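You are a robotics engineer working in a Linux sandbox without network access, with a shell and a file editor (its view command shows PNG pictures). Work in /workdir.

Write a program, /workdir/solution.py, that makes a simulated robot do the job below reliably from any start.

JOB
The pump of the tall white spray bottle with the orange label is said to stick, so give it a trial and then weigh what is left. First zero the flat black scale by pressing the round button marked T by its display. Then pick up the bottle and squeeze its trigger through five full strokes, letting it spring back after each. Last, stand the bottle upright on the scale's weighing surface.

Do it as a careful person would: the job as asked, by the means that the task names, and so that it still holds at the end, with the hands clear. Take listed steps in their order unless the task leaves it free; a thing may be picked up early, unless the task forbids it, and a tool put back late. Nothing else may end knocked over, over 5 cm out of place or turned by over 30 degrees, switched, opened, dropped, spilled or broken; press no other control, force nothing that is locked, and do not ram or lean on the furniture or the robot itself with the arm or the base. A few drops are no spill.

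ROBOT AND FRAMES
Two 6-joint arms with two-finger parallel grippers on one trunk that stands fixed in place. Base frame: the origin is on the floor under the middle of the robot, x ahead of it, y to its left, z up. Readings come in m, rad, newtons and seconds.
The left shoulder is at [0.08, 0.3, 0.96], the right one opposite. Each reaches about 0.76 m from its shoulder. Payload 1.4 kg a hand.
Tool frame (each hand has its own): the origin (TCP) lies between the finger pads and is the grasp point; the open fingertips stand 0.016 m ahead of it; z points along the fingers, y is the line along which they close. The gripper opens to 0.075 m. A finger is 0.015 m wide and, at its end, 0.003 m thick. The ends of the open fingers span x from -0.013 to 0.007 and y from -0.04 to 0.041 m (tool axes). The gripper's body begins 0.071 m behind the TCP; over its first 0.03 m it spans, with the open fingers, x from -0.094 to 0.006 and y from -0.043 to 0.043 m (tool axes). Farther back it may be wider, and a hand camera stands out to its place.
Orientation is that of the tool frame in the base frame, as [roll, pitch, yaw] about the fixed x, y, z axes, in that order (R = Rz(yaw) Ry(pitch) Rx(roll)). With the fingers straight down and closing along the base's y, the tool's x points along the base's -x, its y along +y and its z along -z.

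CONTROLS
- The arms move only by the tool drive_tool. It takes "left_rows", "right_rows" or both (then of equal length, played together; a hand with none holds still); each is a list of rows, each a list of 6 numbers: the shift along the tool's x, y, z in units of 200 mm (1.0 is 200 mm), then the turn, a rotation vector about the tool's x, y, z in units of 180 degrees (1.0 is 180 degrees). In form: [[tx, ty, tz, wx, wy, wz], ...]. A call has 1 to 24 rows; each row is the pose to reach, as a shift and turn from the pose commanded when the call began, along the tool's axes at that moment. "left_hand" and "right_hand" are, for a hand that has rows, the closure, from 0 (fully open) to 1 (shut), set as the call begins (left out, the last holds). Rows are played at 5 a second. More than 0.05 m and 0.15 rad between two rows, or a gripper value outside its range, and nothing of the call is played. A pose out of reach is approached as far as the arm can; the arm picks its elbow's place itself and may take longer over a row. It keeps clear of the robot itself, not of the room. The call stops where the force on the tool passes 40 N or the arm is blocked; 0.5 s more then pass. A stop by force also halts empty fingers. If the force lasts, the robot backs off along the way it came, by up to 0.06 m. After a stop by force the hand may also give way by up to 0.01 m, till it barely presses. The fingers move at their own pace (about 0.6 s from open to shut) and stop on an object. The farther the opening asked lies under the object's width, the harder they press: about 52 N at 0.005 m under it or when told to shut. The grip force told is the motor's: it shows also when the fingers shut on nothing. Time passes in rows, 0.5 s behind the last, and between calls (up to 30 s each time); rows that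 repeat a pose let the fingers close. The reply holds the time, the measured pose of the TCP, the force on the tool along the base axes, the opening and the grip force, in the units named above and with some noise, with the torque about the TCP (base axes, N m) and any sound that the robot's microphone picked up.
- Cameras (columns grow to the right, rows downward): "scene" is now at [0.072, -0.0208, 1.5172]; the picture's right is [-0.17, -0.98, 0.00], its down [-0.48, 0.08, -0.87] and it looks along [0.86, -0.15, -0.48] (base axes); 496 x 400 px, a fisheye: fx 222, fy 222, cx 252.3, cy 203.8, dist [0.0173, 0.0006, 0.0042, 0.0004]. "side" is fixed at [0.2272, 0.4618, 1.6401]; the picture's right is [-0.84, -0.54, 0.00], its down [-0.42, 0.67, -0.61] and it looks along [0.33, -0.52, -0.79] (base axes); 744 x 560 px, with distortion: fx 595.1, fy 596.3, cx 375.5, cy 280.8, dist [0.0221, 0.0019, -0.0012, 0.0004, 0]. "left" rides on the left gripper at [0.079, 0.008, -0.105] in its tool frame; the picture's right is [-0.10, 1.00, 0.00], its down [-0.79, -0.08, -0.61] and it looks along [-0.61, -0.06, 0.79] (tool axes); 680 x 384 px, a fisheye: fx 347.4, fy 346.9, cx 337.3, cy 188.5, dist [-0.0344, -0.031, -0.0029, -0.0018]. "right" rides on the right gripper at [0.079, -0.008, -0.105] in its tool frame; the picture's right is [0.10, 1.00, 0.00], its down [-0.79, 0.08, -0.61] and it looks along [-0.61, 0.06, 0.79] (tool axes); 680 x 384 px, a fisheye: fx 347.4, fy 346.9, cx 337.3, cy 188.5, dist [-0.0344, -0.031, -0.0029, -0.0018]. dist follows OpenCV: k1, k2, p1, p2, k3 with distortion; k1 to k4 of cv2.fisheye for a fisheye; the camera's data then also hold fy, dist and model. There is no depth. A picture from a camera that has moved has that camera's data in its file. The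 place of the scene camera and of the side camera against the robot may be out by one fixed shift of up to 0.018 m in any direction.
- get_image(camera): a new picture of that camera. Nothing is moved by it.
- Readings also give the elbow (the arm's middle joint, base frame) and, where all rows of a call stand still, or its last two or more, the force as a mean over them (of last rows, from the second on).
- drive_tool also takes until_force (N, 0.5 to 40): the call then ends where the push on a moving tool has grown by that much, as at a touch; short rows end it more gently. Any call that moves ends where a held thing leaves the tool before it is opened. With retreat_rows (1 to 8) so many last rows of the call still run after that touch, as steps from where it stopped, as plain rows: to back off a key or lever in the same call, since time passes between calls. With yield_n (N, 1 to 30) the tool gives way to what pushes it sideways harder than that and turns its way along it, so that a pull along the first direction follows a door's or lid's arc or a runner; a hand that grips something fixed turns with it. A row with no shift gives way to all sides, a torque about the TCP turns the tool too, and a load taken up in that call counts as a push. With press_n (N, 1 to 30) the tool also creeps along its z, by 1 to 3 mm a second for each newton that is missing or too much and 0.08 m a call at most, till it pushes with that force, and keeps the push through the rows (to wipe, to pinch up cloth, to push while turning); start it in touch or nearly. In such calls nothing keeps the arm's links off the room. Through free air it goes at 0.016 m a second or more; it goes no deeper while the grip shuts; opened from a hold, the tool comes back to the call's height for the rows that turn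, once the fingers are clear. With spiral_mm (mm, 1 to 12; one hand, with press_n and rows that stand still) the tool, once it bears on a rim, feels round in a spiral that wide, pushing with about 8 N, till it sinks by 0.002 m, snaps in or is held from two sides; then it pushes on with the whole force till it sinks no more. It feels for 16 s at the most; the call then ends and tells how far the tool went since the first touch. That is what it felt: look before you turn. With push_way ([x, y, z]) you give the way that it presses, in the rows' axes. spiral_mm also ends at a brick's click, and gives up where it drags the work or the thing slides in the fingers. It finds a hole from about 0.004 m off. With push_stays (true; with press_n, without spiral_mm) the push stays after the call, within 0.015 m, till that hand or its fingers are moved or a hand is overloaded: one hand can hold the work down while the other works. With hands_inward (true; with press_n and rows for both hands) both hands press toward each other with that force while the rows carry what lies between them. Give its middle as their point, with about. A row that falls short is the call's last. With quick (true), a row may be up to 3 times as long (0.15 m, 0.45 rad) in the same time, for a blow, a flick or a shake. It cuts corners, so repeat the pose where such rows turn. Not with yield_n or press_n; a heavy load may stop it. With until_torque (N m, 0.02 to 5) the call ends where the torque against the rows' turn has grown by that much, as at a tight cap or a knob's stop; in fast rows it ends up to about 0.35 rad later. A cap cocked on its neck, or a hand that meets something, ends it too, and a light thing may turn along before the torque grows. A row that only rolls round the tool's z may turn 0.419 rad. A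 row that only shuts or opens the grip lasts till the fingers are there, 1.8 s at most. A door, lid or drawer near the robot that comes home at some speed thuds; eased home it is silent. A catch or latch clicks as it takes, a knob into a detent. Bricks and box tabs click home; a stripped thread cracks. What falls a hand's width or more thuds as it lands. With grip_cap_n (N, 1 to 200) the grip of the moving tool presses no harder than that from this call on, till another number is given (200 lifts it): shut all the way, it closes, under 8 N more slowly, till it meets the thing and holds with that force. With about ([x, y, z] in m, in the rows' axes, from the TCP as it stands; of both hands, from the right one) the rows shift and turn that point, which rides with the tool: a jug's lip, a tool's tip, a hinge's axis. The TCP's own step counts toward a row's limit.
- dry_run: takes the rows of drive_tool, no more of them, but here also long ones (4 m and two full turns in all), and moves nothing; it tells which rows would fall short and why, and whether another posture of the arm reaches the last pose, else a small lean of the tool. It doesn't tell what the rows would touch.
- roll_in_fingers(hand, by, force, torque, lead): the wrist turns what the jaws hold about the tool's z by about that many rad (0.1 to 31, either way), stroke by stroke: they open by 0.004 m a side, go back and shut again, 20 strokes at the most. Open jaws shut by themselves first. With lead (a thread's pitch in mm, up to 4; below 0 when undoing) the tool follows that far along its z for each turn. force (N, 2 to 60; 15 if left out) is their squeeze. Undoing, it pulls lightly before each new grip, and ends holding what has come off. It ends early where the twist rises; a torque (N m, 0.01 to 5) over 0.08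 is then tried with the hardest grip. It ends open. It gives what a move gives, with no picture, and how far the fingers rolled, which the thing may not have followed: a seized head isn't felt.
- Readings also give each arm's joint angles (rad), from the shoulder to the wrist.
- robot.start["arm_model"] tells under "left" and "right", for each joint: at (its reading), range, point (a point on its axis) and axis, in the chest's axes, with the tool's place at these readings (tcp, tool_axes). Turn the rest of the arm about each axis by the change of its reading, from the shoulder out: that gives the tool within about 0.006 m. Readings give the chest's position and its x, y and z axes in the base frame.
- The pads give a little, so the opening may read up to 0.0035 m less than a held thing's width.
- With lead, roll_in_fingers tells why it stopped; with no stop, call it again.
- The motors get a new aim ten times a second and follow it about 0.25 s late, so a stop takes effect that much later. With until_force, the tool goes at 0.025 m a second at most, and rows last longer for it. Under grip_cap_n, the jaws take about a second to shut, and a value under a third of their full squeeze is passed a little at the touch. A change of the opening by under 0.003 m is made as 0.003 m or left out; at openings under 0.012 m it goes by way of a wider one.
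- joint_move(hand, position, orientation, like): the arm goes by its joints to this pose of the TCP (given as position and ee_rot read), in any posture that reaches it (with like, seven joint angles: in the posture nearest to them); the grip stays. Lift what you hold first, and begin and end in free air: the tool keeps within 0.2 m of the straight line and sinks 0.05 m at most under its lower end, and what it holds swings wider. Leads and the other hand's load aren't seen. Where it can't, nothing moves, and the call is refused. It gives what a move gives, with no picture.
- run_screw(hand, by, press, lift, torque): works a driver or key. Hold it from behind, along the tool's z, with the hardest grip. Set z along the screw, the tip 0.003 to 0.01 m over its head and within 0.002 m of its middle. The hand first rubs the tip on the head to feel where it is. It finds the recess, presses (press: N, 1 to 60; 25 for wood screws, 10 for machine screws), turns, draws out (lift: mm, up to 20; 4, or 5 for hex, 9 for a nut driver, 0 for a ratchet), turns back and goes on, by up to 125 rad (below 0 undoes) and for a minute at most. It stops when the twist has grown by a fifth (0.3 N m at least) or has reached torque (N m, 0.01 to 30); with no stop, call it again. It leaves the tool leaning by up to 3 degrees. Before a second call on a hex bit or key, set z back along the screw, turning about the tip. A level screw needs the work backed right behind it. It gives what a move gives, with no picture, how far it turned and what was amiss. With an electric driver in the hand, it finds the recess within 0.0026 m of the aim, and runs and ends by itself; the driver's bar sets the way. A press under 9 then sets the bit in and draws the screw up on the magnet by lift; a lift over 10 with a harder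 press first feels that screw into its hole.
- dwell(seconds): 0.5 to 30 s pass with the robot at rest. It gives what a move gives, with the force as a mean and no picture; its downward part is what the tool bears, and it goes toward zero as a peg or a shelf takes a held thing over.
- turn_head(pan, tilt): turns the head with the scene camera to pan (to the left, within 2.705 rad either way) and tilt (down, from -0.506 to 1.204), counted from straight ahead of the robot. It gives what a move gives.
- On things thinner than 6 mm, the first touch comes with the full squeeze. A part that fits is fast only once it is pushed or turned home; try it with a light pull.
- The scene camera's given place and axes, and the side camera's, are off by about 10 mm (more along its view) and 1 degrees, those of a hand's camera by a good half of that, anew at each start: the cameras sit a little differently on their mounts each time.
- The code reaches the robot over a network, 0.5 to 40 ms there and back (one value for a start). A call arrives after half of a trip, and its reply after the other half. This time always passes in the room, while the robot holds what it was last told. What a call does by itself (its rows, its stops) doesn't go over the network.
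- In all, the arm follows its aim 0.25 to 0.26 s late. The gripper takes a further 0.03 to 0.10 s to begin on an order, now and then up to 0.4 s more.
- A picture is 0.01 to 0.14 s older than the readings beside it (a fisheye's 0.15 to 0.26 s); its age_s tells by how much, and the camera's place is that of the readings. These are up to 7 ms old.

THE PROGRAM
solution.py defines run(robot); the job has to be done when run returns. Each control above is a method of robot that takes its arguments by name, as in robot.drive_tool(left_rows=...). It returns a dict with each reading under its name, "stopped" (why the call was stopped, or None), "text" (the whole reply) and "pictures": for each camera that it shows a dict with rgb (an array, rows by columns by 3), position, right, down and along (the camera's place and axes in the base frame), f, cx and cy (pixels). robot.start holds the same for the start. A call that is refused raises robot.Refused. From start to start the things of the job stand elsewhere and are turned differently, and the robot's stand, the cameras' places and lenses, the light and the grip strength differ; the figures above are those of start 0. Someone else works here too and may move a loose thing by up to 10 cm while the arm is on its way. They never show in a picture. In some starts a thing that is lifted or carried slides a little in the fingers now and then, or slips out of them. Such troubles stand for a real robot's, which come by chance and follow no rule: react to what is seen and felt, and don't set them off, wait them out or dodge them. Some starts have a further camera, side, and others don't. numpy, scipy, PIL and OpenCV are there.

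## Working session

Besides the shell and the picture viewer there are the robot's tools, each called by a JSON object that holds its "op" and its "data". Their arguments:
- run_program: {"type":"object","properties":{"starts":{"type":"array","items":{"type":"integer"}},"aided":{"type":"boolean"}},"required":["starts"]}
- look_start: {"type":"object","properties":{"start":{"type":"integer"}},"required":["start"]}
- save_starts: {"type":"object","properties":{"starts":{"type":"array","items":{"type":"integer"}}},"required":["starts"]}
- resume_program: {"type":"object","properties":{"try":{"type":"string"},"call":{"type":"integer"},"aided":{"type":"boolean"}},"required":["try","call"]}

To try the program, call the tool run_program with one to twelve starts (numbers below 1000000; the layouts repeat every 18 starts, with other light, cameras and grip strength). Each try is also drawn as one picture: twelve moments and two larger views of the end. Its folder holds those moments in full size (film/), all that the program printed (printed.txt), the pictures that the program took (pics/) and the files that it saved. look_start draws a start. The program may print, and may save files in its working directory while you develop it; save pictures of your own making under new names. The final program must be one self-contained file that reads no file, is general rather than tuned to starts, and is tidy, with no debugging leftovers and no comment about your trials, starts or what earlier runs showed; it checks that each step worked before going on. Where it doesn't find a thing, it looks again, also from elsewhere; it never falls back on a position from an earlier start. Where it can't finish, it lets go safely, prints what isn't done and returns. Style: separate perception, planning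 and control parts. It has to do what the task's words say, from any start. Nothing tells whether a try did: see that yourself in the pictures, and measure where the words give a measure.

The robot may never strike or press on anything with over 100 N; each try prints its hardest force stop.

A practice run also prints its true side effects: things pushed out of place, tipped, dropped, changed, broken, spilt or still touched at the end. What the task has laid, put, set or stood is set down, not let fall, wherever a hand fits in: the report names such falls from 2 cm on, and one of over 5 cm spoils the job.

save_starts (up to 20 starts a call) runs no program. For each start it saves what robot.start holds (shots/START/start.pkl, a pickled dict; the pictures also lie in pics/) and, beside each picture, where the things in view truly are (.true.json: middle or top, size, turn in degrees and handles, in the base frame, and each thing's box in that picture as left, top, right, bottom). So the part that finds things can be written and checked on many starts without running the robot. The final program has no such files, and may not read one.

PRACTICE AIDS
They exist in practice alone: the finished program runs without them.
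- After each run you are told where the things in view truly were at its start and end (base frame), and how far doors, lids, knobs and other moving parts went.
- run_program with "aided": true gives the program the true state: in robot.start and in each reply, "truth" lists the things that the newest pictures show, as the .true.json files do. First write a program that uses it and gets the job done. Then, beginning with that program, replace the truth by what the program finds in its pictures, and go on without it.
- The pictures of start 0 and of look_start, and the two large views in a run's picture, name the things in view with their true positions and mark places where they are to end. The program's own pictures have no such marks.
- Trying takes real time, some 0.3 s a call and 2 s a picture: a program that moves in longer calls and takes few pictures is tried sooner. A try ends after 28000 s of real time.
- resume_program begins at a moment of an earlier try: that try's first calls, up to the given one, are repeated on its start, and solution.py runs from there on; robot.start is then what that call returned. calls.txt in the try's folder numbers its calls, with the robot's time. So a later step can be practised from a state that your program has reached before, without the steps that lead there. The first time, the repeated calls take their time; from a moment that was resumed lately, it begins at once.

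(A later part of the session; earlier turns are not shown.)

```bash
cd /workdir && cat src/a_geom.py src/b_view.py
```

```text
from itertools import product

import cv2
import numpy as np
from scipy.spatial.transform import Rotation

rad = np.radians
UP = np.array([0.0, 0.0, 1.0])


class Setback(Exception):
    """A step did not work out; it may be tried again."""


# ======================================================================== geometry

def pose(position=(0, 0, 0), axes=np.eye(3)):
    T = np.eye(4)
    T[:3, :3], T[:3, 3] = axes, position
    return T


def inverse(T):
    return pose(-T[:3, :3].T @ T[:3, 3], T[:3, :3].T)


def apply(T, points):
    return np.asarray(points, float) @ T[:3, :3].T + T[:3, 3]


def turn(vector):
    return Rotation.from_rotvec(vector).as_matrix()


def turn_vector(axes):
    return Rotation.from_matrix(axes).as_rotvec()


def twist(T):
    """A pose as six numbers: shift, then rotation vector."""
    return np.r_[T[:3, 3], turn_vector(T[:3, :3])]


def untwist(d):
    return pose(d[:3], turn(d[3:]))


def shifted(T, shift):
    return pose(T[:3, 3] + shift, T[:3, :3])


def upright(position, heading):
    return pose(position, turn(UP * heading))


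def heading_of(vector):
    return np.arctan2(vector[1], vector[0])


def levelled(T):
    return upright(T[:3, 3], heading_of(T[:3, 0]))


def tilt_of(T):
    return np.arccos(np.clip(T[2, 2], -1, 1))


def wrap(angle):
    return (angle + np.pi) % (2 * np.pi) - np.pi


def unit(v):
    return v / (np.linalg.norm(v, axis=-1, keepdims=True) + 1e-12)


def hand_axes(heading, pitch):
    """Tool axes with the fingers along a heading, pitched down, and closing level."""
    z = np.array([np.cos(heading) * np.cos(pitch), np.sin(heading) * np.cos(pitch), -np.sin(pitch)])
    y = np.array([-np.sin(heading), np.cos(heading), 0.0])
    return np.c_[np.cross(y, z), y, z]


# ======================================================================== perception: pictures and outline fitting

DARK, LIGHT, ORANGE, WHITE = 1, 2, 3, 4     # what lies on the inner side of an outline


class View:
    """A picture with its lens model; `pose` is the camera's place in the frame that is worked in."""

    def __init__(self, picture):
        self.focal = np.array([picture["f"], picture.get("fy", picture["f"])])
        self.centre = np.array([picture["cx"], picture["cy"]])
        self.dist = np.asarray(picture["dist"], float)
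        axes = np.c_[picture["right"], picture["down"], picture["along"]]
        self.pose = pose(picture["position"], Rotation.from_matrix(axes).as_matrix())
        self.rgb = cv2.GaussianBlur(picture["rgb"].astype(np.float32), (0, 0), 0.7)
        rows, columns = np.indices(self.rgb.shape[:2])
        self.free = (np.hypot(columns - self.centre[0], rows - self.centre[1])
                     < 0.485 * self.rgb.shape[1]).astype(np.float32)
        logs = np.log(self.rgb + 12)
        self.light = logs.mean(2)
        warmth = logs[..., 0] - (logs[..., 1] + logs[..., 2]) / 2
        bright = self.light > np.percentile(self.light[self.free > 0], 50)
        self.warmth = warmth - np.percentile(warmth[bright], 20)

    def project(self, points):
        """Pixels of points, through the fisheye lens."""
        local = (np.asarray(points, float) - self.pose[:3, 3]) @ self.pose[:3, :3]
        radius = np.hypot(local[..., 0], local[..., 1]) + 1e-12
        angle = np.arctan2(radius, local[..., 2])
        a2, k = np.minimum(angle, 1.3) ** 2, self.dist
        bent = angle * (1 + a2 * (k[0] + a2 * (k[1] + a2 * (k[2] + a2 * k[3]))))
        return local[..., :2] * (bent / radius)[..., None] * self.focal + self.centre

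    def rays(self, pixels):
        flat = (np.asarray(pixels, float) - self.centre) / self.focal
        bent = np.linalg.norm(flat, axis=-1) + 1e-12
        angle, k = bent, self.dist
        for _ in range(10):
            a2 = angle ** 2
            angle = bent / (1 + a2 * (k[0] + a2 * (k[1] + a2 * (k[2] + a2 * k[3]))))
        local = np.concatenate([flat * (np.sin(angle) / bent)[..., None], np.cos(angle)[..., None]], -1)
        return local @ self.pose[:3, :3].T

    def hide(self, points, margin=4):
        """Leave out the part of the picture that the hull of these points covers."""
        hull = cv2.convexHull(np.round(self.project(points)).astype(np.int32))
        cv2.fillConvexPoly(self.free, hull, 0)
        cv2.polylines(self.free, [hull], True, 0, 2 * margin)

    @staticmethod
    def sample(image, pixels):
        grid = np.asarray(pixels, np.float32).reshape(len(pixels), -1, 2)
        values = cv2.remap(image, grid, None, cv2.INTER_LINEAR, borderValue=0)
        return values.reshape(pixels.shape[:-1] + image.shape[2:])

    def edge_strength(self, pixels, normals, kinds, reach):
        """For steps of one pixel along each outward normal: how well an edge of that kind fits (0 to 1),
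        and the plain contrast, whose peak gives the edge's exact place."""
        line = pixels[:, None] + np.arange(-reach - 2, reach + 3)[None, :, None] * normals[:, None]
        rgb, light, warmth, free = (self.sample(m, line) for m in (self.rgb, self.light, self.warmth, self.free))
        contrast = np.linalg.norm(rgb[:, 3:-1] - rgb[:, 1:-3], axis=2)
        relative = contrast / (rgb[:, 2:-2].sum(2) / 1.7 + 30)
        brighter, inner, outer = light[:, 4:] - light[:, :-4], warmth[:, :-4], warmth[:, 4:]
        kinds = kinds[:, None]
        gate = np.select(
            [kinds == DARK, kinds == LIGHT, kinds == ORANGE],
            [ramp(brighter, 0.0, 0.25), ramp(-brighter, 0.0, 0.25),
             ramp(inner - outer, 0.0, 0.2) * ramp(inner, 0.25, 0.6)],
            ramp(-inner, -0.45, -0.25) * ramp(outer - inner, -0.2, -0.05))
        strength = gate * relative / (relative + 0.1) * (free[:, 2:-2] > 0.99)
        return strength, contrast


def ramp(x, low, high):
    return np.clip((x - low) / (high - low), 0, 1)


class Fit:
    """A thing's pose, how well its outline matches (0 to 1), and the matched length in pixels."""

    def __init__(self, T, match=0.0, support=0.0):
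        self.pose, self.match, self.support = T, match, support


def outline_in(view, model, T):
    """The part of a model's outline that shows: model points, pixels, picture normals, kinds, lengths."""
    points, normals, kinds, lengths = model.outline(apply(inverse(T), view.pose[:3, 3]))
    placed = apply(T, points)
    pixels = view.project(placed)
    across = unit(view.project(placed + 1e-4 * normals @ T[:3, :3].T) - pixels)
    lengths = lengths * view.focal[0] / np.linalg.norm(placed - view.pose[:3, 3], axis=1)
    shows = view.sample(view.free, pixels) > 0.99 if len(points) else np.zeros(0, bool)
    return points[shows], pixels[shows], across[shows], kinds[shows], lengths[shows]


def nearest_edges(view, pixels, across, kinds, reach):
    """Offset in pixels and strength of the best edge near each outline point."""
    strength, contrast = view.edge_strength(pixels, across, kinds, reach + 1)
    offsets = np.arange(-reach, reach + 1)
    before, here, after = contrast[:, :-2], contrast[:, 1:-1], contrast[:, 2:]
    peaks = strength[:, 1:-1] * ((here >= before) & (here > after))
    pick = np.arange(len(pixels)), np.argmax(peaks * np.exp(-(offsets / (reach + 1.0)) ** 2), axis=1)
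    bend = np.minimum(before[pick] - 2 * here[pick] + after[pick], -1e-6)
    return offsets[pick[1]] + np.clip((before[pick] - after[pick]) / (2 * bend), -0.5, 0.5), peaks[pick]


def fit_outline(views, model, start, sigma, prior=None, reaches=(8, 5, 3, 2, 2)):
    """Move a model from `start` onto the edges of some views. `sigma` (shift, turn; in the model's axes,
    about its pivot) says how far it is likely to be from `prior`."""
    pivot = pose(model.pivot)
    prior = (start if prior is None else prior) @ pivot
    stiffness = np.diag(1 / np.asarray(sigma, float) ** 2)
    nudges = [untwist(1e-5 * d) for d in np.eye(6)]
    T = start @ pivot
    for reach in reaches:
        parts = []
        for view in views:
            points, pixels, across, kinds, lengths = outline_in(view, model, T @ inverse(pivot))
            if len(points):
                slopes = [np.sum((view.project(apply(T @ n, points - model.pivot)) - pixels) * across, 1) / 1e-5
                          for n in nudges]
                parts.append(np.c_[np.transpose(slopes), kinds, lengths,
                                   np.transpose(nearest_edges(view, pixels, across, kinds, reach))])
        if sum(map(len, parts)) < 12:
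            return Fit(start)
        data = np.vstack(parts)
        J, (kinds, lengths, offsets, strength) = data[:, :6], data[:, 6:].T
        off_prior, step = twist(inverse(prior) @ T), np.zeros(6)
        for width in (0.8 * reach, 0.5 * reach, 0.35 * reach, 0.35 * reach):
            weights = 0.15 * lengths * strength / (1 + ((offsets - J @ step) / width) ** 2) ** 2
            weights /= max(1.0, reach / 3) ** 2
            H = J.T @ (J * weights[:, None]) + stiffness
            step = np.linalg.solve(H, J.T @ (weights * offsets) - stiffness @ off_prior)
        T = T @ untwist(step)
    matched = lengths * strength * np.exp(-((offsets - J @ step) / 1.3) ** 2)
    support = min(matched.sum(), 12 * matched[kinds != WHITE].sum())     # white edges alone could be anything
    return Fit(T @ inverse(pivot), support / lengths.sum(), support)


def slide_outline(view, model, T, reach):
    """Shift a model across the view, by up to `reach` pixels, to where its outline matches best."""
    points, pixels, across, kinds, lengths = outline_in(view, model, T)
    if len(points) < 12:
        return T
    span = int(1.42 * reach) + 2
    strength = view.edge_strength(pixels, across, kinds, span)[0]
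    shifts = np.mgrid[-reach:reach + 1:2, -reach:reach + 1:2].reshape(2, -1).T
    index = np.round(across @ shifts.T).astype(int) + span
    best = shifts[np.argmax(lengths @ np.take_along_axis(strength, index, 1))]
    middle = apply(T, np.average(points, 0, lengths))
    eye = view.pose[:3, 3]
    return shifted(T, eye + view.rays(view.project(middle) + best) * np.linalg.norm(middle - eye) - middle)


def polyline(corners, spacing, closed=False):
    """Evenly spread points along a line of corners, with their tangents and the length each stands for."""
    corners = np.asarray(corners, float)
    points, tangents, lengths = [], [], []
    for a, b in zip(corners if closed else corners[:-1], np.roll(corners, -1, 0)):
        length = np.linalg.norm(b - a)
        n = max(1, round(length / spacing))
        points += [a + (b - a) * (i + 0.5) / n for i in range(n)]
        tangents += [(b - a) / length] * n
        lengths += [length / n] * n
    return np.array(points), np.array(tangents), np.array(lengths)


class Lines:
    """Edges that are fixed on a thing, each with a way outward and the face it lies on."""

    def __init__(self):
        self.rows = np.zeros((0, 14))

    def add(self, corners, inside, kind, face=(0, 0, 0), closed=False, spacing=0.003, weight=1.0):
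        points, tangents, lengths = polyline(corners, spacing, closed)
        face = face(points) if callable(face) else np.broadcast_to(face, points.shape)
        outward = points - (inside(points) if callable(inside) else inside)
        rows = np.c_[points, tangents, outward, face, np.full(len(points), kind), weight * lengths]
        self.rows = np.vstack([self.rows, rows])

    def outline(self, eye):
        sight = unit(eye - self.rows[:, :3])
        face = self.rows[:, 9:12]
        shows = (np.sum(sight * face, 1) > 0.1) | ~face.any(1)
        rows, normals = self.rows[shows], np.cross(self.rows[:, 3:6], sight)[shows]
        size = np.linalg.norm(normals, axis=1)
        normals = unit(normals) * np.sign(np.sum(normals * rows[:, 6:9], 1))[:, None]
        return rows[:, :3], normals, rows[:, 12].astype(int), rows[:, 13] * size
```

```bash
cd /workdir && cat src/c_models.py src/d_things.py src/e_search.py
```

```text
class FingerModel(Lines):
    """Outline of the two open fingers, in the tool frame."""
    OUTER = np.array([[6.5, 2.8, 15], [6.5, 7.3, -10.5], [6.5, 24, -50.8]]) / 1000
    INNER = np.array([[-8.3, 0, 14], [-31.3, 1, -12], [-49.2, 2, -34]]) / 1000
    END = np.array([[6.5, 0.3, 16], [6.5, 2, 16]]) / 1000

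    def __init__(self, opening, camera):
        super().__init__()
        self.pivot = camera
        for side in (-1, 1):
            for corners, outward, weight in ((self.OUTER, (0, side, 0), 1), (self.INNER, (0, -side, 0), 1),
                                             (self.END, UP, 4)):
                self.add((corners + [0, opening / 2, 0]) * [1, side, 1], lambda p: p - outward, DARK,
                         spacing=0.003 / weight, weight=weight)


def calibrate_mount(picture, nominal, opening):
    """Fit of a hand camera's true place in its tool frame, from the fingers that it sees."""
    view = View(picture)
    view.pose = nominal
    model = FingerModel(opening, nominal[:3, 3])
    fits = [fit_outline([view], model, slide_outline(view, model, pose(nominal[:3, 2] * depth), 40),
                        [0.006] * 3 + [rad(0.6)] * 3, np.eye(4), (12, 8, 5, 3, 2, 2))
            for depth in (-0.008, 0.0, 0.008)]
    best = max(fits, key=lambda f: f.match)
    return Fit(inverse(best.pose) @ nominal, best.match)


def hide_gripper(view, tool, opening):
    """Leave the camera's own gripper out of a hand view."""
    for side in (-1, 1):
        finger = np.vstack([FingerModel.OUTER, FingerModel.INNER, [[0.0065, 0.024, -0.07], [-0.06, 0.002, -0.05]]])
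        view.hide(apply(tool, (finger + [0, opening / 2, 0]) * [1, side, 1]))
    view.hide(apply(tool, [[x, y, z] for x, z in ((0.0065, -0.059), (-0.04, -0.07), (0.0065, -0.09))
                           for y in np.linspace(-0.06, 0.06, 5)]))


class Solid:
    """Lofted parts, whose outline depends on where they are seen from."""
    CELL = 0.001
    STEPS = np.r_[0:30:2.5, 30:90:4, 90:200:8].astype(np.float32)     # cells along a ray

    def __init__(self, low, high):
        self.low = np.array(low)
        self.cells = np.zeros(np.ceil((high - self.low) / self.CELL).astype(int), np.uint8)
        self.rows = np.zeros((0, 13))

    def add(self, rings, axis, kind, spacing):
        """Join rings of corners (each level along `axis`, anticlockwise about it) into a part."""
        ahead = np.roll(rings, -1, 1)
        sides = unit(np.cross(ahead[:-1] - rings[1:], ahead[1:] - rings[:-1]))
        cap = np.zeros_like(rings[:1])
        cap[..., axis] = 1
        faces = np.concatenate([-cap, sides, cap])
        edges = np.vstack([np.concatenate([rings, ahead, faces[:-1], faces[1:]], 2).reshape(-1, 12),
                           np.concatenate([rings[:-1], rings[1:], np.roll(sides, 1, 1), sides], 2).reshape(-1, 12)])
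        run = edges[:, 3:6] - edges[:, :3]
        counts = np.maximum(1, np.round(np.linalg.norm(run, axis=1) / spacing)).astype(int)
        along = np.concatenate([(np.arange(n) + 0.5) / n for n in counts])[:, None]
        edges, run, step = (np.repeat(a, counts, 0) for a in (edges, run, run / counts[:, None]))
        self.rows = np.vstack([self.rows, np.c_[edges[:, :3] + along * run, step, edges[:, 6:],
                                                np.full(len(edges), kind)]])
        grid = (rings - self.low) / self.CELL
        levels, others = grid[:, 0, axis], [a for a in (2, 1, 0) if a != axis]
        slices = np.moveaxis(self.cells, axis, 0)
        for level in range(int(np.ceil(levels[0])), int(levels[-1]) + 1):
            at = np.interp(level, levels, np.arange(len(levels)))
            below = min(int(at), len(levels) - 2)
            ring = grid[below] + (at - below) * (grid[below + 1] - grid[below])
            slices[level] = cv2.fillPoly(slices[level].copy(), [np.round(ring[:, others]).astype(np.int32)], kind)

    def first_met(self, points, ways):
        """The kind of part that a ray from each point meets first (0 for none)."""
        starts = ((points - self.low) / self.CELL + 0.5).astype(np.float32)
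        met = self.cells[tuple(np.clip((starts[:, i, None] + ways[:, i, None].astype(np.float32) * self.STEPS)
                                       .astype(np.int16), 0, size - 1) for i, size in enumerate(self.cells.shape))]
        return met[np.arange(len(met)), np.argmax(met > 0, 1)]

    def outline(self, eye):
        sight = unit(eye - self.rows[:, :3])
        first, second = (np.sum(sight * self.rows[:, i:i + 3], 1, keepdims=True) for i in (6, 9))
        rim = (first * second < 0)[:, 0]
        rows, sight = self.rows[rim], sight[rim]
        normals = unit(rows[:, 6:9] * abs(second[rim]) + rows[:, 9:12] * abs(first[rim]))
        lengths = np.linalg.norm(np.cross(rows[:, 3:6], sight), axis=1)
        kinds, beside = rows[:, 12].astype(int), rows[:, :3] + 0.0018 * normals
        behind = self.first_met(beside, -sight)
        normals[behind == ORANGE] *= -1
        shows = (self.first_met(beside, sight) == 0) & (behind != kinds)
        kinds[behind == ORANGE] = ORANGE
        return rows[shows, :3], normals[shows], kinds[shows], lengths[shows]


def oval(length, width, z, angles, power=2.0):
    """Points of a level oval, given in mm; a greater power makes it squarer."""
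    cos, sin = np.cos(angles), np.sin(angles)
    return np.c_[length * np.sign(cos) * abs(cos) ** (2 / power), width * np.sign(sin) * abs(sin) ** (2 / power),
                 np.full(len(cos), z)] / 1000


def oval_rings(sections, corners):
    angles = (np.arange(corners) + 0.5) * 2 * np.pi / corners
    return np.array([oval(length, width, z, angles, power) for z, length, width, power in sections])


def plate_rings(profile, half_width):
    """Two rings from a side profile (x, z; clockwise), given in mm."""
    return np.array([[(x, y, z) for x, z in profile] for y in (-half_width, half_width)]) / 1000


class BottleModel:
    """The spray bottle: origin under its foot, x along the nozzle, z up. Shapes are in mm."""
    BODY = [(0, 48.7, 24.7, 2.6), (4, 51.4, 27.4, 2.6), (12, 52.1, 29, 2.6), (50, 53, 29, 2.6), (90, 52.6, 29, 2.6),
            (104, 51.9, 28.3, 2.6), (116, 47.9, 26.2, 2.4), (128, 41.3, 22.6, 2.2), (140, 35, 20, 2),
            (152, 28.6, 20.4, 2), (164, 22.1, 19.8, 2), (174, 16.7, 16.8, 2), (184, 13.6, 13.8, 2),
            (196, 13.4, 13.5, 2), (212, 13.6, 13.5, 2)]
    COLLAR = [(208.4, 16.1, 16.1, 2), (226.6, 16.1, 16.1, 2)]
    STEM = [(226.6, 10.3, 10.3, 2), (241, 10.3, 10.3, 2)]
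    TRIGGER = [(31, 245.3), (39.3, 247.4), (46.3, 220.8), (43.3, 201.8), (38.6, 201.4), (39.2, 222.9)]
    NOZZLE = [(42.1, 252.4), (42.1, 266.9), (57.1, 266.9), (57.1, 252.4)]
    HEAD = [(-39.2, 230.5), (-31.9, 258.1), (-28, 263.7), (-21.7, 266.6), (42.6, 270), (43.6, 249.5), (11.8, 239.3),
            (-15.6, 237.6), (-32.9, 226.1)]
    LABELS = [(1, 48.8, 14.5, 100.9), (-1, 45, 16.4, 87.5)]
    HINGE, BLADE = np.array([35.5, 0, 248]) / 1000, np.linspace((42.5, 0, 219), (41, 0, 204), 10) / 1000
    name, pivot = "bottle", np.array([0, 0, 0.2])
    sigma, least_match, good_match = [0.025, 0.025, 0.025, rad(4), rad(4), rad(10)], 0.25, 0.35

    def __init__(self):
        self.solid = Solid((-0.06, -0.034, -0.003), (0.065, 0.034, 0.276))
        self.solid.add(oval_rings(self.BODY, 28), 2, WHITE, 0.004)
        self.solid.add(oval_rings(self.COLLAR, 20), 2, ORANGE, 0.002)
        self.solid.add(oval_rings(self.STEM, 16), 2, ORANGE, 0.002)
        self.solid.add(plate_rings(self.TRIGGER, 6.1), 1, ORANGE, 0.002)
        self.solid.add(plate_rings(self.NOZZLE, 7.1), 1, ORANGE, 0.002)
        self.solid.add(plate_rings(self.HEAD, 10.9), 1, WHITE, 0.0025)
        self.lines = Lines()
        _, length, width, power = self.BODY[3]
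        spread = np.array([length / 1000, width / 1000, np.inf]) ** power
        for side, half, low, high in self.LABELS:
            x = np.linspace(-half, half, 19)
            y = side * width * (1 - abs(x / length) ** power) ** (1 / power)
            frame = np.vstack([np.c_[x, y, np.full(19, low)], np.c_[x, y, np.full(19, high)][::-1]]) / 1000
            self.lines.add(frame, lambda p: p * [0, 1, 0] + 0.05 * UP, ORANGE, closed=True, spacing=0.005,
                           face=lambda p: unit(np.sign(p) * abs(p) ** (power - 1) / spread))
        z, radius = self.COLLAR[0][:2]
        self.lines.add(oval(radius, radius, z, np.arange(24) * np.pi / 12), lambda p: p + UP, ORANGE,
                       face=lambda p: unit(p * [1, 1, 0]), closed=True, spacing=0.005)

    def surface(self, T):
        """Points all over the bottle at a pose."""
        return apply(T, self.solid.rows[::20, :3])

    def outline(self, eye):
        printed = self.lines.outline(eye)
        sight = unit(eye - printed[0])
        shows = self.solid.first_met(printed[0] + 0.004 * sight + 0.002 * unit(printed[0] * [1, 1, 0]), sight) == 0
        return tuple(np.concatenate([a, b[shows]]) for a, b in zip(self.solid.outline(eye), printed))


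class ScaleModel(Lines):
    """The scale: origin in the middle of its top, x away from the display, z up."""
    HALF, CORNER, PLATE, HEIGHT = np.array([0.110, 0.085]), 0.019, 0.0047, 0.018
    DISPLAY = np.array([[-99, -30.5, 1], [-74.2, -30.5, 1], [-74.2, 30.5, 1], [-99, 30.5, 1]]) / 1000
    BUTTON, BUTTON_RADIUS = np.array([-0.086, -0.055, 0.003]), 0.008
    PAN, PAN_HALF = np.array([0.018, 0, 0]), np.array([0.070, 0.073])
    name, pivot = "scale", BUTTON
    sigma, least_match, good_match = [0.025, 0.025, 0.025, rad(4), rad(4), rad(4)], 0.5, 0.7

    def __init__(self):
        super().__init__()
        angles = (np.arange(4)[:, None] + np.linspace(0.001, 0.999, 5)).ravel() * np.pi / 2
        ways = np.c_[np.cos(angles), np.sin(angles)]
        self.rim = np.c_[np.sign(ways) * (self.HALF - self.CORNER) + self.CORNER * ways, np.zeros(len(ways))]

        def core(p):
            return np.clip(p, np.r_[self.CORNER - self.HALF, -1], np.r_[self.HALF - self.CORNER, 1])

        self.add(self.rim, lambda p: core(p) - 0.01 * UP, DARK, lambda p: unit(core(p) - p) + 0.2 * UP, True)
        self.add(self.rim - self.PLATE * UP, lambda p: core(p) + 0.01 * UP, DARK, lambda p: unit(p - core(p)), True)
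        self.add(self.DISPLAY, self.DISPLAY.mean(0), LIGHT, UP, True, spacing=0.0015, weight=3)


BOTTLE, SCALE = BottleModel(), ScaleModel()
def recognise(view, model, guess, slack, turns=(0.0,)):
    """The pose of a thing that ought to be within about `slack` of a guess, perhaps turned about its z by one of
    `turns`. It is sought from starts that are strewn ever wider, until its outline matches well."""
    sight = apply(guess, model.pivot) - view.pose[:3, 3]
    reach = int(np.clip(slack * view.focal[0] / np.linalg.norm(sight), 8, 50))
    whole = 0.75 * outline_in(view, model, guess)[4].sum()
    tries = len(turns) * int(4 + 400 * slack)
    jolts = np.random.default_rng(0).normal(size=(4 * tries, 6)) * np.repeat([slack, rad(2) + slack], 3)
    best = Fit(guess)
    for count, jolt in enumerate(jolts):
        prior = guess @ upright((0, 0, 0), turns[count % len(turns)])
        start = prior @ pose(model.pivot) @ untwist(jolt * np.sqrt(count / len(jolts))) @ pose(-model.pivot)
        start = slide_outline(view, model, start, reach) if count else start
        fit = fit_outline([view], model, start, model.sigma, prior, (12, 8, 5, 3, 2, 2) if count % 2 else (5, 3, 2, 2))
        fit.match = min(fit.match, fit.support / (whole + 1))
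        best = max(best, fit, key=lambda fit: fit.match)
        if count >= tries and best.match > model.good_match:
            break
    shot(view, model, best, model.name)  #DBG
    as_guessed = np.linalg.norm(apply(best.pose, model.pivot) - apply(guess, model.pivot)) < 0.008
    if best.match < model.least_match * (0.7 if as_guessed else 1):
        raise Setback(f"the {model.name} is not where it was expected")
    return best.pose


def displacement(model, seen, expected):
    """How far, seen from above, a thing lies from where it was expected."""
    return (apply(seen, model.pivot) - apply(expected, model.pivot))[:2]


def level_grid(height, step):
    """Points of a level plane over the room that the arms work in."""
    x, y = np.meshgrid(np.arange(0.3, 1.0, step), np.arange(-0.6, 0.6, step), indexing="ij")
    return np.stack([x, y, np.full_like(x, height)], -1)


def peaks(score, count, apart):
    """Indices of the highest local maxima of a map."""
    tops = np.argwhere(score >= cv2.dilate(score.astype(np.float32), np.ones((apart, apart))) - 1e-6)
    return tops[np.argsort(-score[tuple(tops.T)])[:count]]


def search_scale(view, heights):
    """Best fit of the scale anywhere in a view, with its top near one of these heights."""
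    step, half = 0.005, 32
    spots = np.stack(np.meshgrid(*[np.arange(-half, half + 1) * step] * 2, indexing="ij"), -1)
    headings, sigma = rad(np.arange(-180, 180, 10)), [0.03, 0.03, 0.03, rad(1), rad(1), rad(10)]
    fits = []
    for height in heights:
        grid = level_grid(height, step)
        pixels = view.project(grid)
        shows, plan = view.sample(view.free, pixels) > 0.99, view.sample(view.light, pixels)
        plan = np.where(shows, plan, np.median(plan[shows]))
        scores = []
        for heading in headings:
            local = spots @ turn(UP * heading)[:2, :2]
            dark = np.all(abs(local) < SCALE.HALF, -1)
            around = np.all(abs(local) < SCALE.HALF + 0.02, -1) & ~dark
            display = np.all((local > SCALE.DISPLAY[0, :2]) & (local < SCALE.DISPLAY[2, :2]), -1)
            dark &= ~display
            kernel = 0.7 * around / around.sum() + 0.3 * display / display.sum() - dark / dark.sum()
            scores.append(cv2.filter2D(plan, -1, kernel.astype(np.float32)))
        scores = np.array(scores)
        for i, j in peaks(scores.max(0), 6, 15):
            for heading in headings[np.argsort(-scores[:, i, j])[:3]]:
                fits += [fit_outline([view], SCALE, upright(grid[i, j], heading + flip), sigma, None, (6, 4, 3, 2, 2))
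                         for flip in (0, np.pi)]
    return max(fits, key=lambda fit: fit.match)


def edge_maps(view, kinds, sectors):
    """For each kind of edge and each way outward: how well such an edge fits at or beside each pixel."""
    rows, columns = view.light.shape
    pixels = np.indices((columns, rows)).T.reshape(-1, 2).astype(np.float32)
    maps = np.zeros((max(kinds) + 1, sectors, rows, columns), np.float32)
    for sector in range(sectors):
        angle = 2 * np.pi * sector / sectors
        normals = np.broadcast_to(np.float32([np.cos(angle), np.sin(angle)]), pixels.shape)
        for kind in kinds:
            strength = np.concatenate([view.edge_strength(part, normals[:len(part)], np.full(len(part), kind), 0)[0]
                                       for part in np.array_split(pixels, 10)])
            maps[kind, sector] = strength.reshape(rows, columns)
    return maps


def search_bottle(view, height, rests=(np.eye(4),)):
    """Likely places of the bottle in a view, best first, resting in one of these ways on a top of this height."""
    sectors, cell = 12, 0.1
    maps = edge_maps(view, (ORANGE, WHITE), sectors)
    maps[ORANGE] *= 2
    maps[WHITE] -= 0.6 * np.roll(maps[WHITE], sectors // 4, 0)
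    maps[0] = -maps[WHITE].max(0) - 2 * ramp(view.warmth, 0.25, 0.5)
    blank = np.array([(0, 0, z) for z in np.linspace(0.115, 0.17, 12)])
    shifts = np.mgrid[-cell / 2:cell / 2:0.004, -cell / 2:cell / 2:0.004, 0:1].reshape(3, -1).T
    seeds = []
    for centre in level_grid(height, cell).reshape(-1, 3) + [cell / 2, cell / 2, 0]:
        for rest in rests:
            for heading in rad(np.arange(0, 360, 30)):
                T = upright(centre, heading) @ rest
                points, pixels, across, kinds, lengths = outline_in(view, BOTTLE, T)
                if lengths.sum() < 60:
                    continue
                pick = np.searchsorted(np.cumsum(lengths), (np.arange(80) + 0.5) / 80 * lengths.sum())
                sector = np.round(heading_of(across[pick].T) * sectors / (2 * np.pi)).astype(int) % sectors
                kinds, sector = (np.pad(a, (0, len(blank))) for a in (kinds[pick], sector))
                points = apply(T, np.vstack([points[pick], blank]))
                pixels = view.project(points)
                slopes = np.array([view.project(points + 0.01 * way) - pixels for way in np.eye(3)]) / 0.01
                moved = np.round(pixels + np.tensordot(shifts, slopes, 1)).astype(int)
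                score = maps[kinds, sector, np.clip(moved[..., 1], 0, maps.shape[2] - 1),
                             np.clip(moved[..., 0], 0, maps.shape[3] - 1)].mean(1)
                seeds.append((score.max(), shifted(T, shifts[np.argmax(score)])))
    seeds.sort(key=lambda seed: -seed[0])
    sigma = [0.015, 0.015, 0.008, rad(1), rad(1), rad(20)]
    fits = [fit_outline([view], BOTTLE, T, sigma, None, (3, 3, 2, 2, 2)) for _, T in seeds[:60]]
    for fit in fits:
        whole = 0.7 * view.focal[0] / np.linalg.norm(apply(fit.pose, BOTTLE.pivot) - view.pose[:3, 3])
        fit.match = min(fit.match, fit.support / whole)
    places = []
    for fit in sorted(fits, key=lambda fit: -fit.match):
        if all(np.linalg.norm(fit.pose[:3, 3] - other.pose[:3, 3]) > 0.06 for other in places):
            places.append(fit)
    return places


def on_its_base(view, scale, bottle):
    """A bottle that was sought on the bench, moved along the line of sight if it stands on the scale instead."""
    sight = apply(bottle, BOTTLE.pivot) - view.pose[:3, 3]
    raised = shifted(bottle, sight / sight[2] * (scale - bottle)[2, 3])
    return raised if np.all(abs(inverse(scale) @ raised)[:2, 3] < SCALE.HALF) else bottle


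def free_spots(view, scale, bottle, front):
    """Points on the near part of the bench, which begins at x = `front`, and the room around each: how far the
    picture shows bare top, or the bottle."""
    step = 0.005
    grid = level_grid(scale[2, 3] - SCALE.HEIGHT, step)
    pixels = view.project(grid)
    light, warmth, shows = (view.sample(image, pixels) for image in (view.light, view.warmth, view.free))
    beyond = np.max(abs(apply(inverse(scale), grid)[..., :2]) - SCALE.HALF, -1)
    beside = (beyond > 0.015) & (beyond < 0.06) & (shows > 0.99)
    rough = abs(light - cv2.medianBlur(np.clip(light * 40, 0, 255).astype(np.uint8), 15) / 40)
    bare = ((abs(warmth - np.median(warmth[beside])) < 0.25) & (abs(light - np.median(light[beside])) < 0.55)
            & (rough < 0.16) & (shows > 0.99))
    view.hide(BOTTLE.surface(bottle), 3)
    hidden = (view.sample(view.free, pixels) < 0.99) & (shows > 0.99)
    blocked = cv2.morphologyEx((~(bare | hidden)).astype(np.uint8), cv2.MORPH_OPEN, np.ones((2, 2), np.uint8))
    blocked[grid[..., 0] < front + 0.015] = 0
    blocked[(beyond < 0.005) | (grid[..., 0] < front - 0.01)] = 1
    room = cv2.distanceTransform(1 - blocked, cv2.DIST_L2, 5) * step
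    near = (room > 0) & (grid[..., 0] < max(front + 0.11, bottle[0, 3] + 0.01))
    return grid[near], room[near]


def trigger_pull(view, bottle):
    """The angle by which the trigger is pulled in from its rest."""
    angles = rad(np.arange(-8, 29))
    blades = BOTTLE.HINGE + (BOTTLE.BLADE - BOTTLE.HINGE) @ turn(-np.outer(angles, [0, 1, 0]))
    warmth = view.sample(view.warmth, view.project(apply(bottle, blades))).mean(1)
    log('trigger', dg(np.average(angles, weights=warmth >= warmth.max() - 0.2 * np.ptp(warmth))) + f' {warmth.max():.2f}')  #DBG
    return np.average(angles, weights=warmth >= warmth.max() - 0.2 * np.ptp(warmth))


def stands_on_pan(scale, bottle):
    """Whether the bottle is upright with all of its foot on the weighing surface."""
    on_scale = inverse(scale) @ bottle
    foot = apply(on_scale, oval_rings(BOTTLE.BODY[:1], 16)[0]) - SCALE.PAN
    log('on pan', mm(on_scale[:3, 3] - SCALE.PAN) + dg([tilt_of(on_scale), heading_of(on_scale[:3, 0])]))  #DBG
    return tilt_of(on_scale) < rad(10) and np.all(abs(foot) < [*SCALE.PAN_HALF, 0.03])


def shows_mark(view, scale):
    """Whether the white T shows on the button of a scale at this pose."""
    spots = np.mgrid[-0.007:0.0071:0.0005, -0.007:0.0071:0.0005, 0:1].reshape(3, -1).T
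    light = view.sample(view.light, view.project(apply(scale, SCALE.BUTTON + spots)))
    middle = np.linalg.norm(spots, axis=1) < 0.004
    log('mark', light[middle].max() - np.percentile(light, 30))  #DBG
    return light[middle].max() - np.percentile(light, 30) > 0.4
```

```bash
cd /workdir && cat src/f_plan.py
```

```text
# ======================================================================== planning

class Arm:
    """Kinematics of one arm, in the base frame."""
    ELBOW = 2
    STIFFNESS = np.array([80, 80, 80, 10, 10, 10])      # N m per rad

    def __init__(self, model, chest):
        self.used = [i for i, axis in enumerate(model["axis"]) if np.linalg.norm(axis) > 0.5]
        self.at, self.limits = np.array(model["at"])[self.used], np.array(model["range"])[self.used]
        self.points = apply(chest, np.array(model["point"])[self.used])
        self.axes = unit(np.array(model["axis"])[self.used]) @ chest[:3, :3].T
        self.tool = chest @ pose(model["tcp"], Rotation.from_matrix(np.transpose(model["tool_axes"])).as_matrix())
        self.shoulder = self.points[1]
        upper, fore = np.diff(self.points[1:4], axis=0)
        self.straight = self.at[self.ELBOW] - np.arccos(unit(upper) @ unit(fore))
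        self.error = np.eye(4)

    def forward(self, angles):
        """The tool's pose, its change with each joint (6 x 6), and a point on each joint."""
        T, points, axes = np.eye(4), [], []
        for point, axis, R in zip(self.points, self.axes, turn(self.axes * (angles - self.at)[:, None])):
            points.append(apply(T, point))
            axes.append(T[:3, :3] @ axis)
            T = T @ pose(point - R @ point, R)
        T = T @ self.tool
        return T, np.c_[np.cross(axes, T[:3, 3] - points), axes].T, np.array(points)

    def solve(self, target, angles):
        """Joint angles for a pose, sought from these, and by how much they miss it."""
        weights = np.repeat([1, 0.2], 3)
        for _ in range(25):
            T, J, _ = self.forward(angles)
            error = weights * np.r_[target[:3, 3] - T[:3, 3], turn_vector(target[:3, :3] @ T[:3, :3].T)]
            if np.linalg.norm(error) < 2e-5:
                break
            J = J * weights[:, None]
            urge = J.T @ error
            J[:, np.where(urge > 0, angles >= self.limits[:, 1], angles <= self.limits[:, 0])] = 0
            step = np.linalg.solve(J.T @ J + 2e-5 * np.eye(6), J.T @ error)
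            angles = np.clip(angles + step * min(1, 0.5 / (abs(step).max() + 1e-9)), *self.limits.T)
        return angles, np.linalg.norm(error)

    def note_error(self, planned, needed):
        """Keep how a planned tool pose differs from the readings that it turned out to need."""
        self.error = pose(np.clip((needed - planned)[:3, 3], -0.04, 0.04), needed[:3, :3] @ planned[:3, :3].T)

    def ease(self, target):
        """How easily a planned pose is reached: the least leeway of the joints in rad, below 0 if it is too far."""
        if target[:3, 2] @ (target[:3, 3] - self.shoulder) < 0:
            return -1.0
        angles, miss = self.solve(pose(target[:3, 3] + self.error[:3, 3], self.error[:3, :3] @ target[:3, :3]), self.at)
        leeway = min(np.min(abs(self.limits - angles[:, None])), 0.5 * (angles[self.ELBOW] - self.straight))
        return leeway if miss < 5e-4 else -miss

    def effort(self, angles, lift):
        """How far the joints' aims must lead them for the tool to push upward with this force."""
        return self.forward(angles)[1][2] * lift / self.STIFFNESS

    def heading_to(self, point):
        return heading_of(point - self.shoulder)


# Balls that cover a hand with shut fingers: x, y, z in the tool frame, and radius.
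HAND_BALLS = np.array([(0, 0, 4, 14), (-15, 0, -22, 27), (-18, -38, -62, 30), (-18, 38, -62, 30), (-68, -38, -62, 30),
                       (-68, 38, -62, 30), (-44, 0, -110, 50), (-60, 0, -170, 60), (-44, 0, -240, 50),
                       (30, 0, -105, 22), (82, 0, -108, 28)]) / 1000
FINGERTIP = np.array([0.005, 0, 0.015])
WIDEST, STANDOFF = 0.075, 0.12


def backed(tool, distance):
    return tool @ pose((0, 0, -distance))


def clearance(tool, bottle):
    """Gap between a hand and the bottle."""
    gaps = np.linalg.norm(apply(tool, HAND_BALLS[:, :3])[:, None] - BOTTLE.surface(bottle), axis=2)
    return np.min(gaps - HAND_BALLS[:, 3:])


class Grasp:
    """A grasp with the fingers closing level, in the bottle's frame: where, from which side, the opening before it,
    the width held, and whether it is on the head's flat faces, which turn square to the fingers."""

    def __init__(self, point, heading, opening, width, flat, pitch=0.0, skew=0.0):
        self.point, self.heading, self.opening, self.width = np.array(point), heading, opening, width
        self.flat, self.pitch, self.skew = flat, pitch, skew
        self.tool = pose(point, hand_axes(heading + skew, pitch))

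    def varied(self, pitch, skew=0.0):
        return Grasp(self.point, self.heading, self.opening, self.width, self.flat, pitch, skew)

    def merit(self, arm, bottle):
        tool = bottle @ self.tool
        ease = arm.ease(tool)
        return comfort(min(ease, arm.ease(backed(tool, STANDOFF)) + 0.12) if ease > 0 else ease)


HEAD_REAR = Grasp((-0.005, 0, 0.251), 0.0, WIDEST, 0.024, True, rad(-10))
HEAD_FRONT = Grasp((0.011, 0, 0.252), np.pi, WIDEST, 0.024, True)
COLLAR_RIGHT = Grasp((0, -0.004, 0.198), np.pi / 2, 0.050, 0.032, False)
COLLAR_LEFT = Grasp((0, 0.004, 0.198), -np.pi / 2, 0.050, 0.032, False)
TRIGGER_PINCH = Grasp((0.0145, -0.004, 0.2015), np.pi / 2, WIDEST, 0.052, False, rad(-8))
CARRYING_HEIGHT, PUMPING_HEIGHT = 0.03, 0.07
STANDING_ROOM, PUMPING_ROOM, SHORT_WAY = 0.075, 0.06, 0.025


def comfort(ease):
    """A merit of up to 1 for the leeway of an arm's joints."""
    return np.tanh(ease / 0.3) if ease > 0 else ease - 0.5


def plan_work_place(holder, pumper, grasp, spots, bottle, room_needed):
    """Where on the bench, and which way round, one arm best lifts the bottle for the other to work its trigger."""
    points, rooms = spots
    costs = 20 * np.maximum(0, room_needed - rooms) + 0.3 * np.linalg.norm(points - bottle[:3, 3], axis=1)
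    middle = (holder.shoulder + pumper.shoulder) / 2
    tried, ways = [], []
    for i in np.argsort(costs + np.linalg.norm(points - middle, axis=1)):
        if len(tried) < 25 and all(np.linalg.norm(points[i] - other) > 0.019 for other in tried):
            tried.append(points[i])
            for aside in rad([0, -10, -20]):
                place = upright(points[i], holder.heading_to(points[i]) + aside)
                raised = shifted(place, PUMPING_HEIGHT * UP)
                ways.append((min(grasp.merit(holder, raised), TRIGGER_PINCH.merit(pumper, raised)) - costs[i], place))
    return max(ways, key=lambda way: way[0])[1]


def roomier(spots, point):
    """A point a short way from this one with more room to turn the bottle in."""
    points, rooms = spots
    distances = np.linalg.norm(points - point, axis=1)
    best = np.argmax(np.minimum(rooms, STANDING_ROOM) - 0.3 * distances - (distances > SHORT_WAY))
    return points[best] if distances[best] < SHORT_WAY else point


def plan_fetch(holder, arms, bottle, place):
    """The next step toward the holder's grasp on the head from the rear: merit, arm, grasp, and the pose to stand the
    bottle at for a new grasp (None if this one is the last). Any grasp turns the bottle on the spot; only one on the
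    head also carries it to the work place."""
    step, step_cost, carrying_cost, skew_cost = rad(10), 0.12, 0.04, 0.07
    stands = [[upright(site[:3, 3], heading_of(bottle[:3, 0]) + k * step) for k in range(36)]
              for site in (bottle, place)]
    moves, ends = [], []
    for arm, kind, pitch in product(arms, (HEAD_REAR, HEAD_FRONT, COLLAR_RIGHT, COLLAR_LEFT), rad([0, -10])):
        square = np.array([[kind.varied(pitch).merit(arm, stand) for stand in row] for row in stands])
        for skew in range(-2, 3) if kind.flat else range(-1, 2):
            grasp, take = kind.varied(pitch, skew * step), np.roll(square, -skew, 1) - skew_cost * abs(skew)
            moves.append((arm, grasp, take, square if kind.flat else take))
            if arm is holder and kind is HEAD_REAR:
                ends.append((take + 0.1 * min(0, pitch / HEAD_REAR.pitch - 1), grasp))
    worth = np.max([take for take, _ in ends], 0)
    best = worth[0, 0], holder, max(ends, key=lambda end: end[0][0, 0])[1], None
    for _ in range(3):
        known = worth
        for arm, grasp, take, give in moves:
            ways = np.minimum(give, known) + 0.03 * (give + known - 2)
            crossing = carrying_cost if grasp.flat else np.inf
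            onward = np.maximum(ways.max(1), ways.max(1)[::-1] - crossing)
            gain = np.minimum(take, onward[:, None]) + 0.03 * (take + onward[:, None] - 2) - step_cost
            worth = np.maximum(worth, gain)
            if gain[0, 0] > best[0]:
                site, k = np.unravel_index(np.argmax(ways - [[0], [crossing]]), ways.shape)
                best = gain[0, 0], arm, grasp, stands[site][k]
    return best


def plan_standing(arm, scale, held):
    """The bottle's best pose on the scale's weighing surface, for an arm that holds it so."""
    places = [scale @ upright(SCALE.PAN, angle) for angle in rad(np.arange(-180, 180, 10))]
    return max(places, key=lambda place: comfort(arm.ease(shifted(place, 0.05 * UP) @ inverse(held))))


def pressing_pose(scale, heading, pitch, height=0.0):
    """The tool with its fingertip this high over the T button; `heading` counts from the scale's x."""
    axes = hand_axes(heading, pitch)
    return scale @ pose(SCALE.BUTTON + height * UP - axes @ FINGERTIP, axes)


def plan_press(arm, scale, bottle):
    """Merit, heading and pitch of the best way to put this arm's fingertip on the T button."""
    natural = arm.heading_to(apply(scale, SCALE.BUTTON)) - heading_of(scale[:3, 0])
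    ways = []
    for aside in range(-30, 31, 10):
        for pitch in (55, 50, 46, 43, 40):
            way = natural + rad(aside), rad(pitch)
            tools = [pressing_pose(scale, *way, height) for height in (0, 0.04)]
            merit = min(comfort(arm.ease(tools[1])), min(clearance(tool, bottle) for tool in tools) / 0.05)
            ways.append((merit - 0.001 * abs(aside) - 0.0007 * (55 - pitch) ** 2, *way))
    return max(ways)


def viewing_pose(arm, point, low=False):
    """The tool where its camera shows what stands at a point of the bench or, looking low, lies around it."""
    heading = arm.heading_to(point)
    nearest, pitch = (0.24, 52) if low else (0.2, 35)
    tools = [pose(point + 0.21 * UP - distance * hand_axes(heading, 0)[:, 2], hand_axes(heading, rad(pitch)))
             for distance in nearest + np.arange(0, 0.25, 0.02)]
    return max(tools, key=lambda tool: min(arm.ease(tool), 0.3))


def divided(a, b, step, angle, timing=lambda s: s):
    """Poses from one pose to another, in steps that are on average no longer than these."""
    d = twist(inverse(a) @ b)
    count = max(1, int(np.ceil(max(np.linalg.norm(d[:3]) / step, np.linalg.norm(d[3:]) / angle))))
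    return [a @ untwist(d * timing(s)) for s in np.arange(1, count + 1) / count]


def between(a, b, step, angle):
    """The same, setting off and arriving gently."""
    return divided(a, b, step / 1.5, angle / 1.5, lambda s: s * s * (3 - 2 * s))


def around(a, b, centre):
    """Way points from one tool pose to another that keep their distance from an upright axis."""
    first, last = a[:3, 3] - centre, b[:3, 3] - centre
    sweep = wrap(heading_of(last) - heading_of(first))
    back = upright(centre, -sweep) @ pose(-centre) @ b
    count = int(abs(sweep) / rad(25)) + 1
    return [upright(centre, s * sweep) @ pose(-centre) @ a @ untwist(s * twist(inverse(a) @ back))
            for s in np.arange(1, count + 1) / count]


def moved_like(T, start, end):
    """A pose, moved and turned about the vertical as much as from `start` to `end`."""
    angle = heading_of(end[:3, 0]) - heading_of(start[:3, 0])
    return pose(T[:3, 3] + end[:3, 3] - start[:3, 3], turn(UP * angle) @ T[:3, :3])
```

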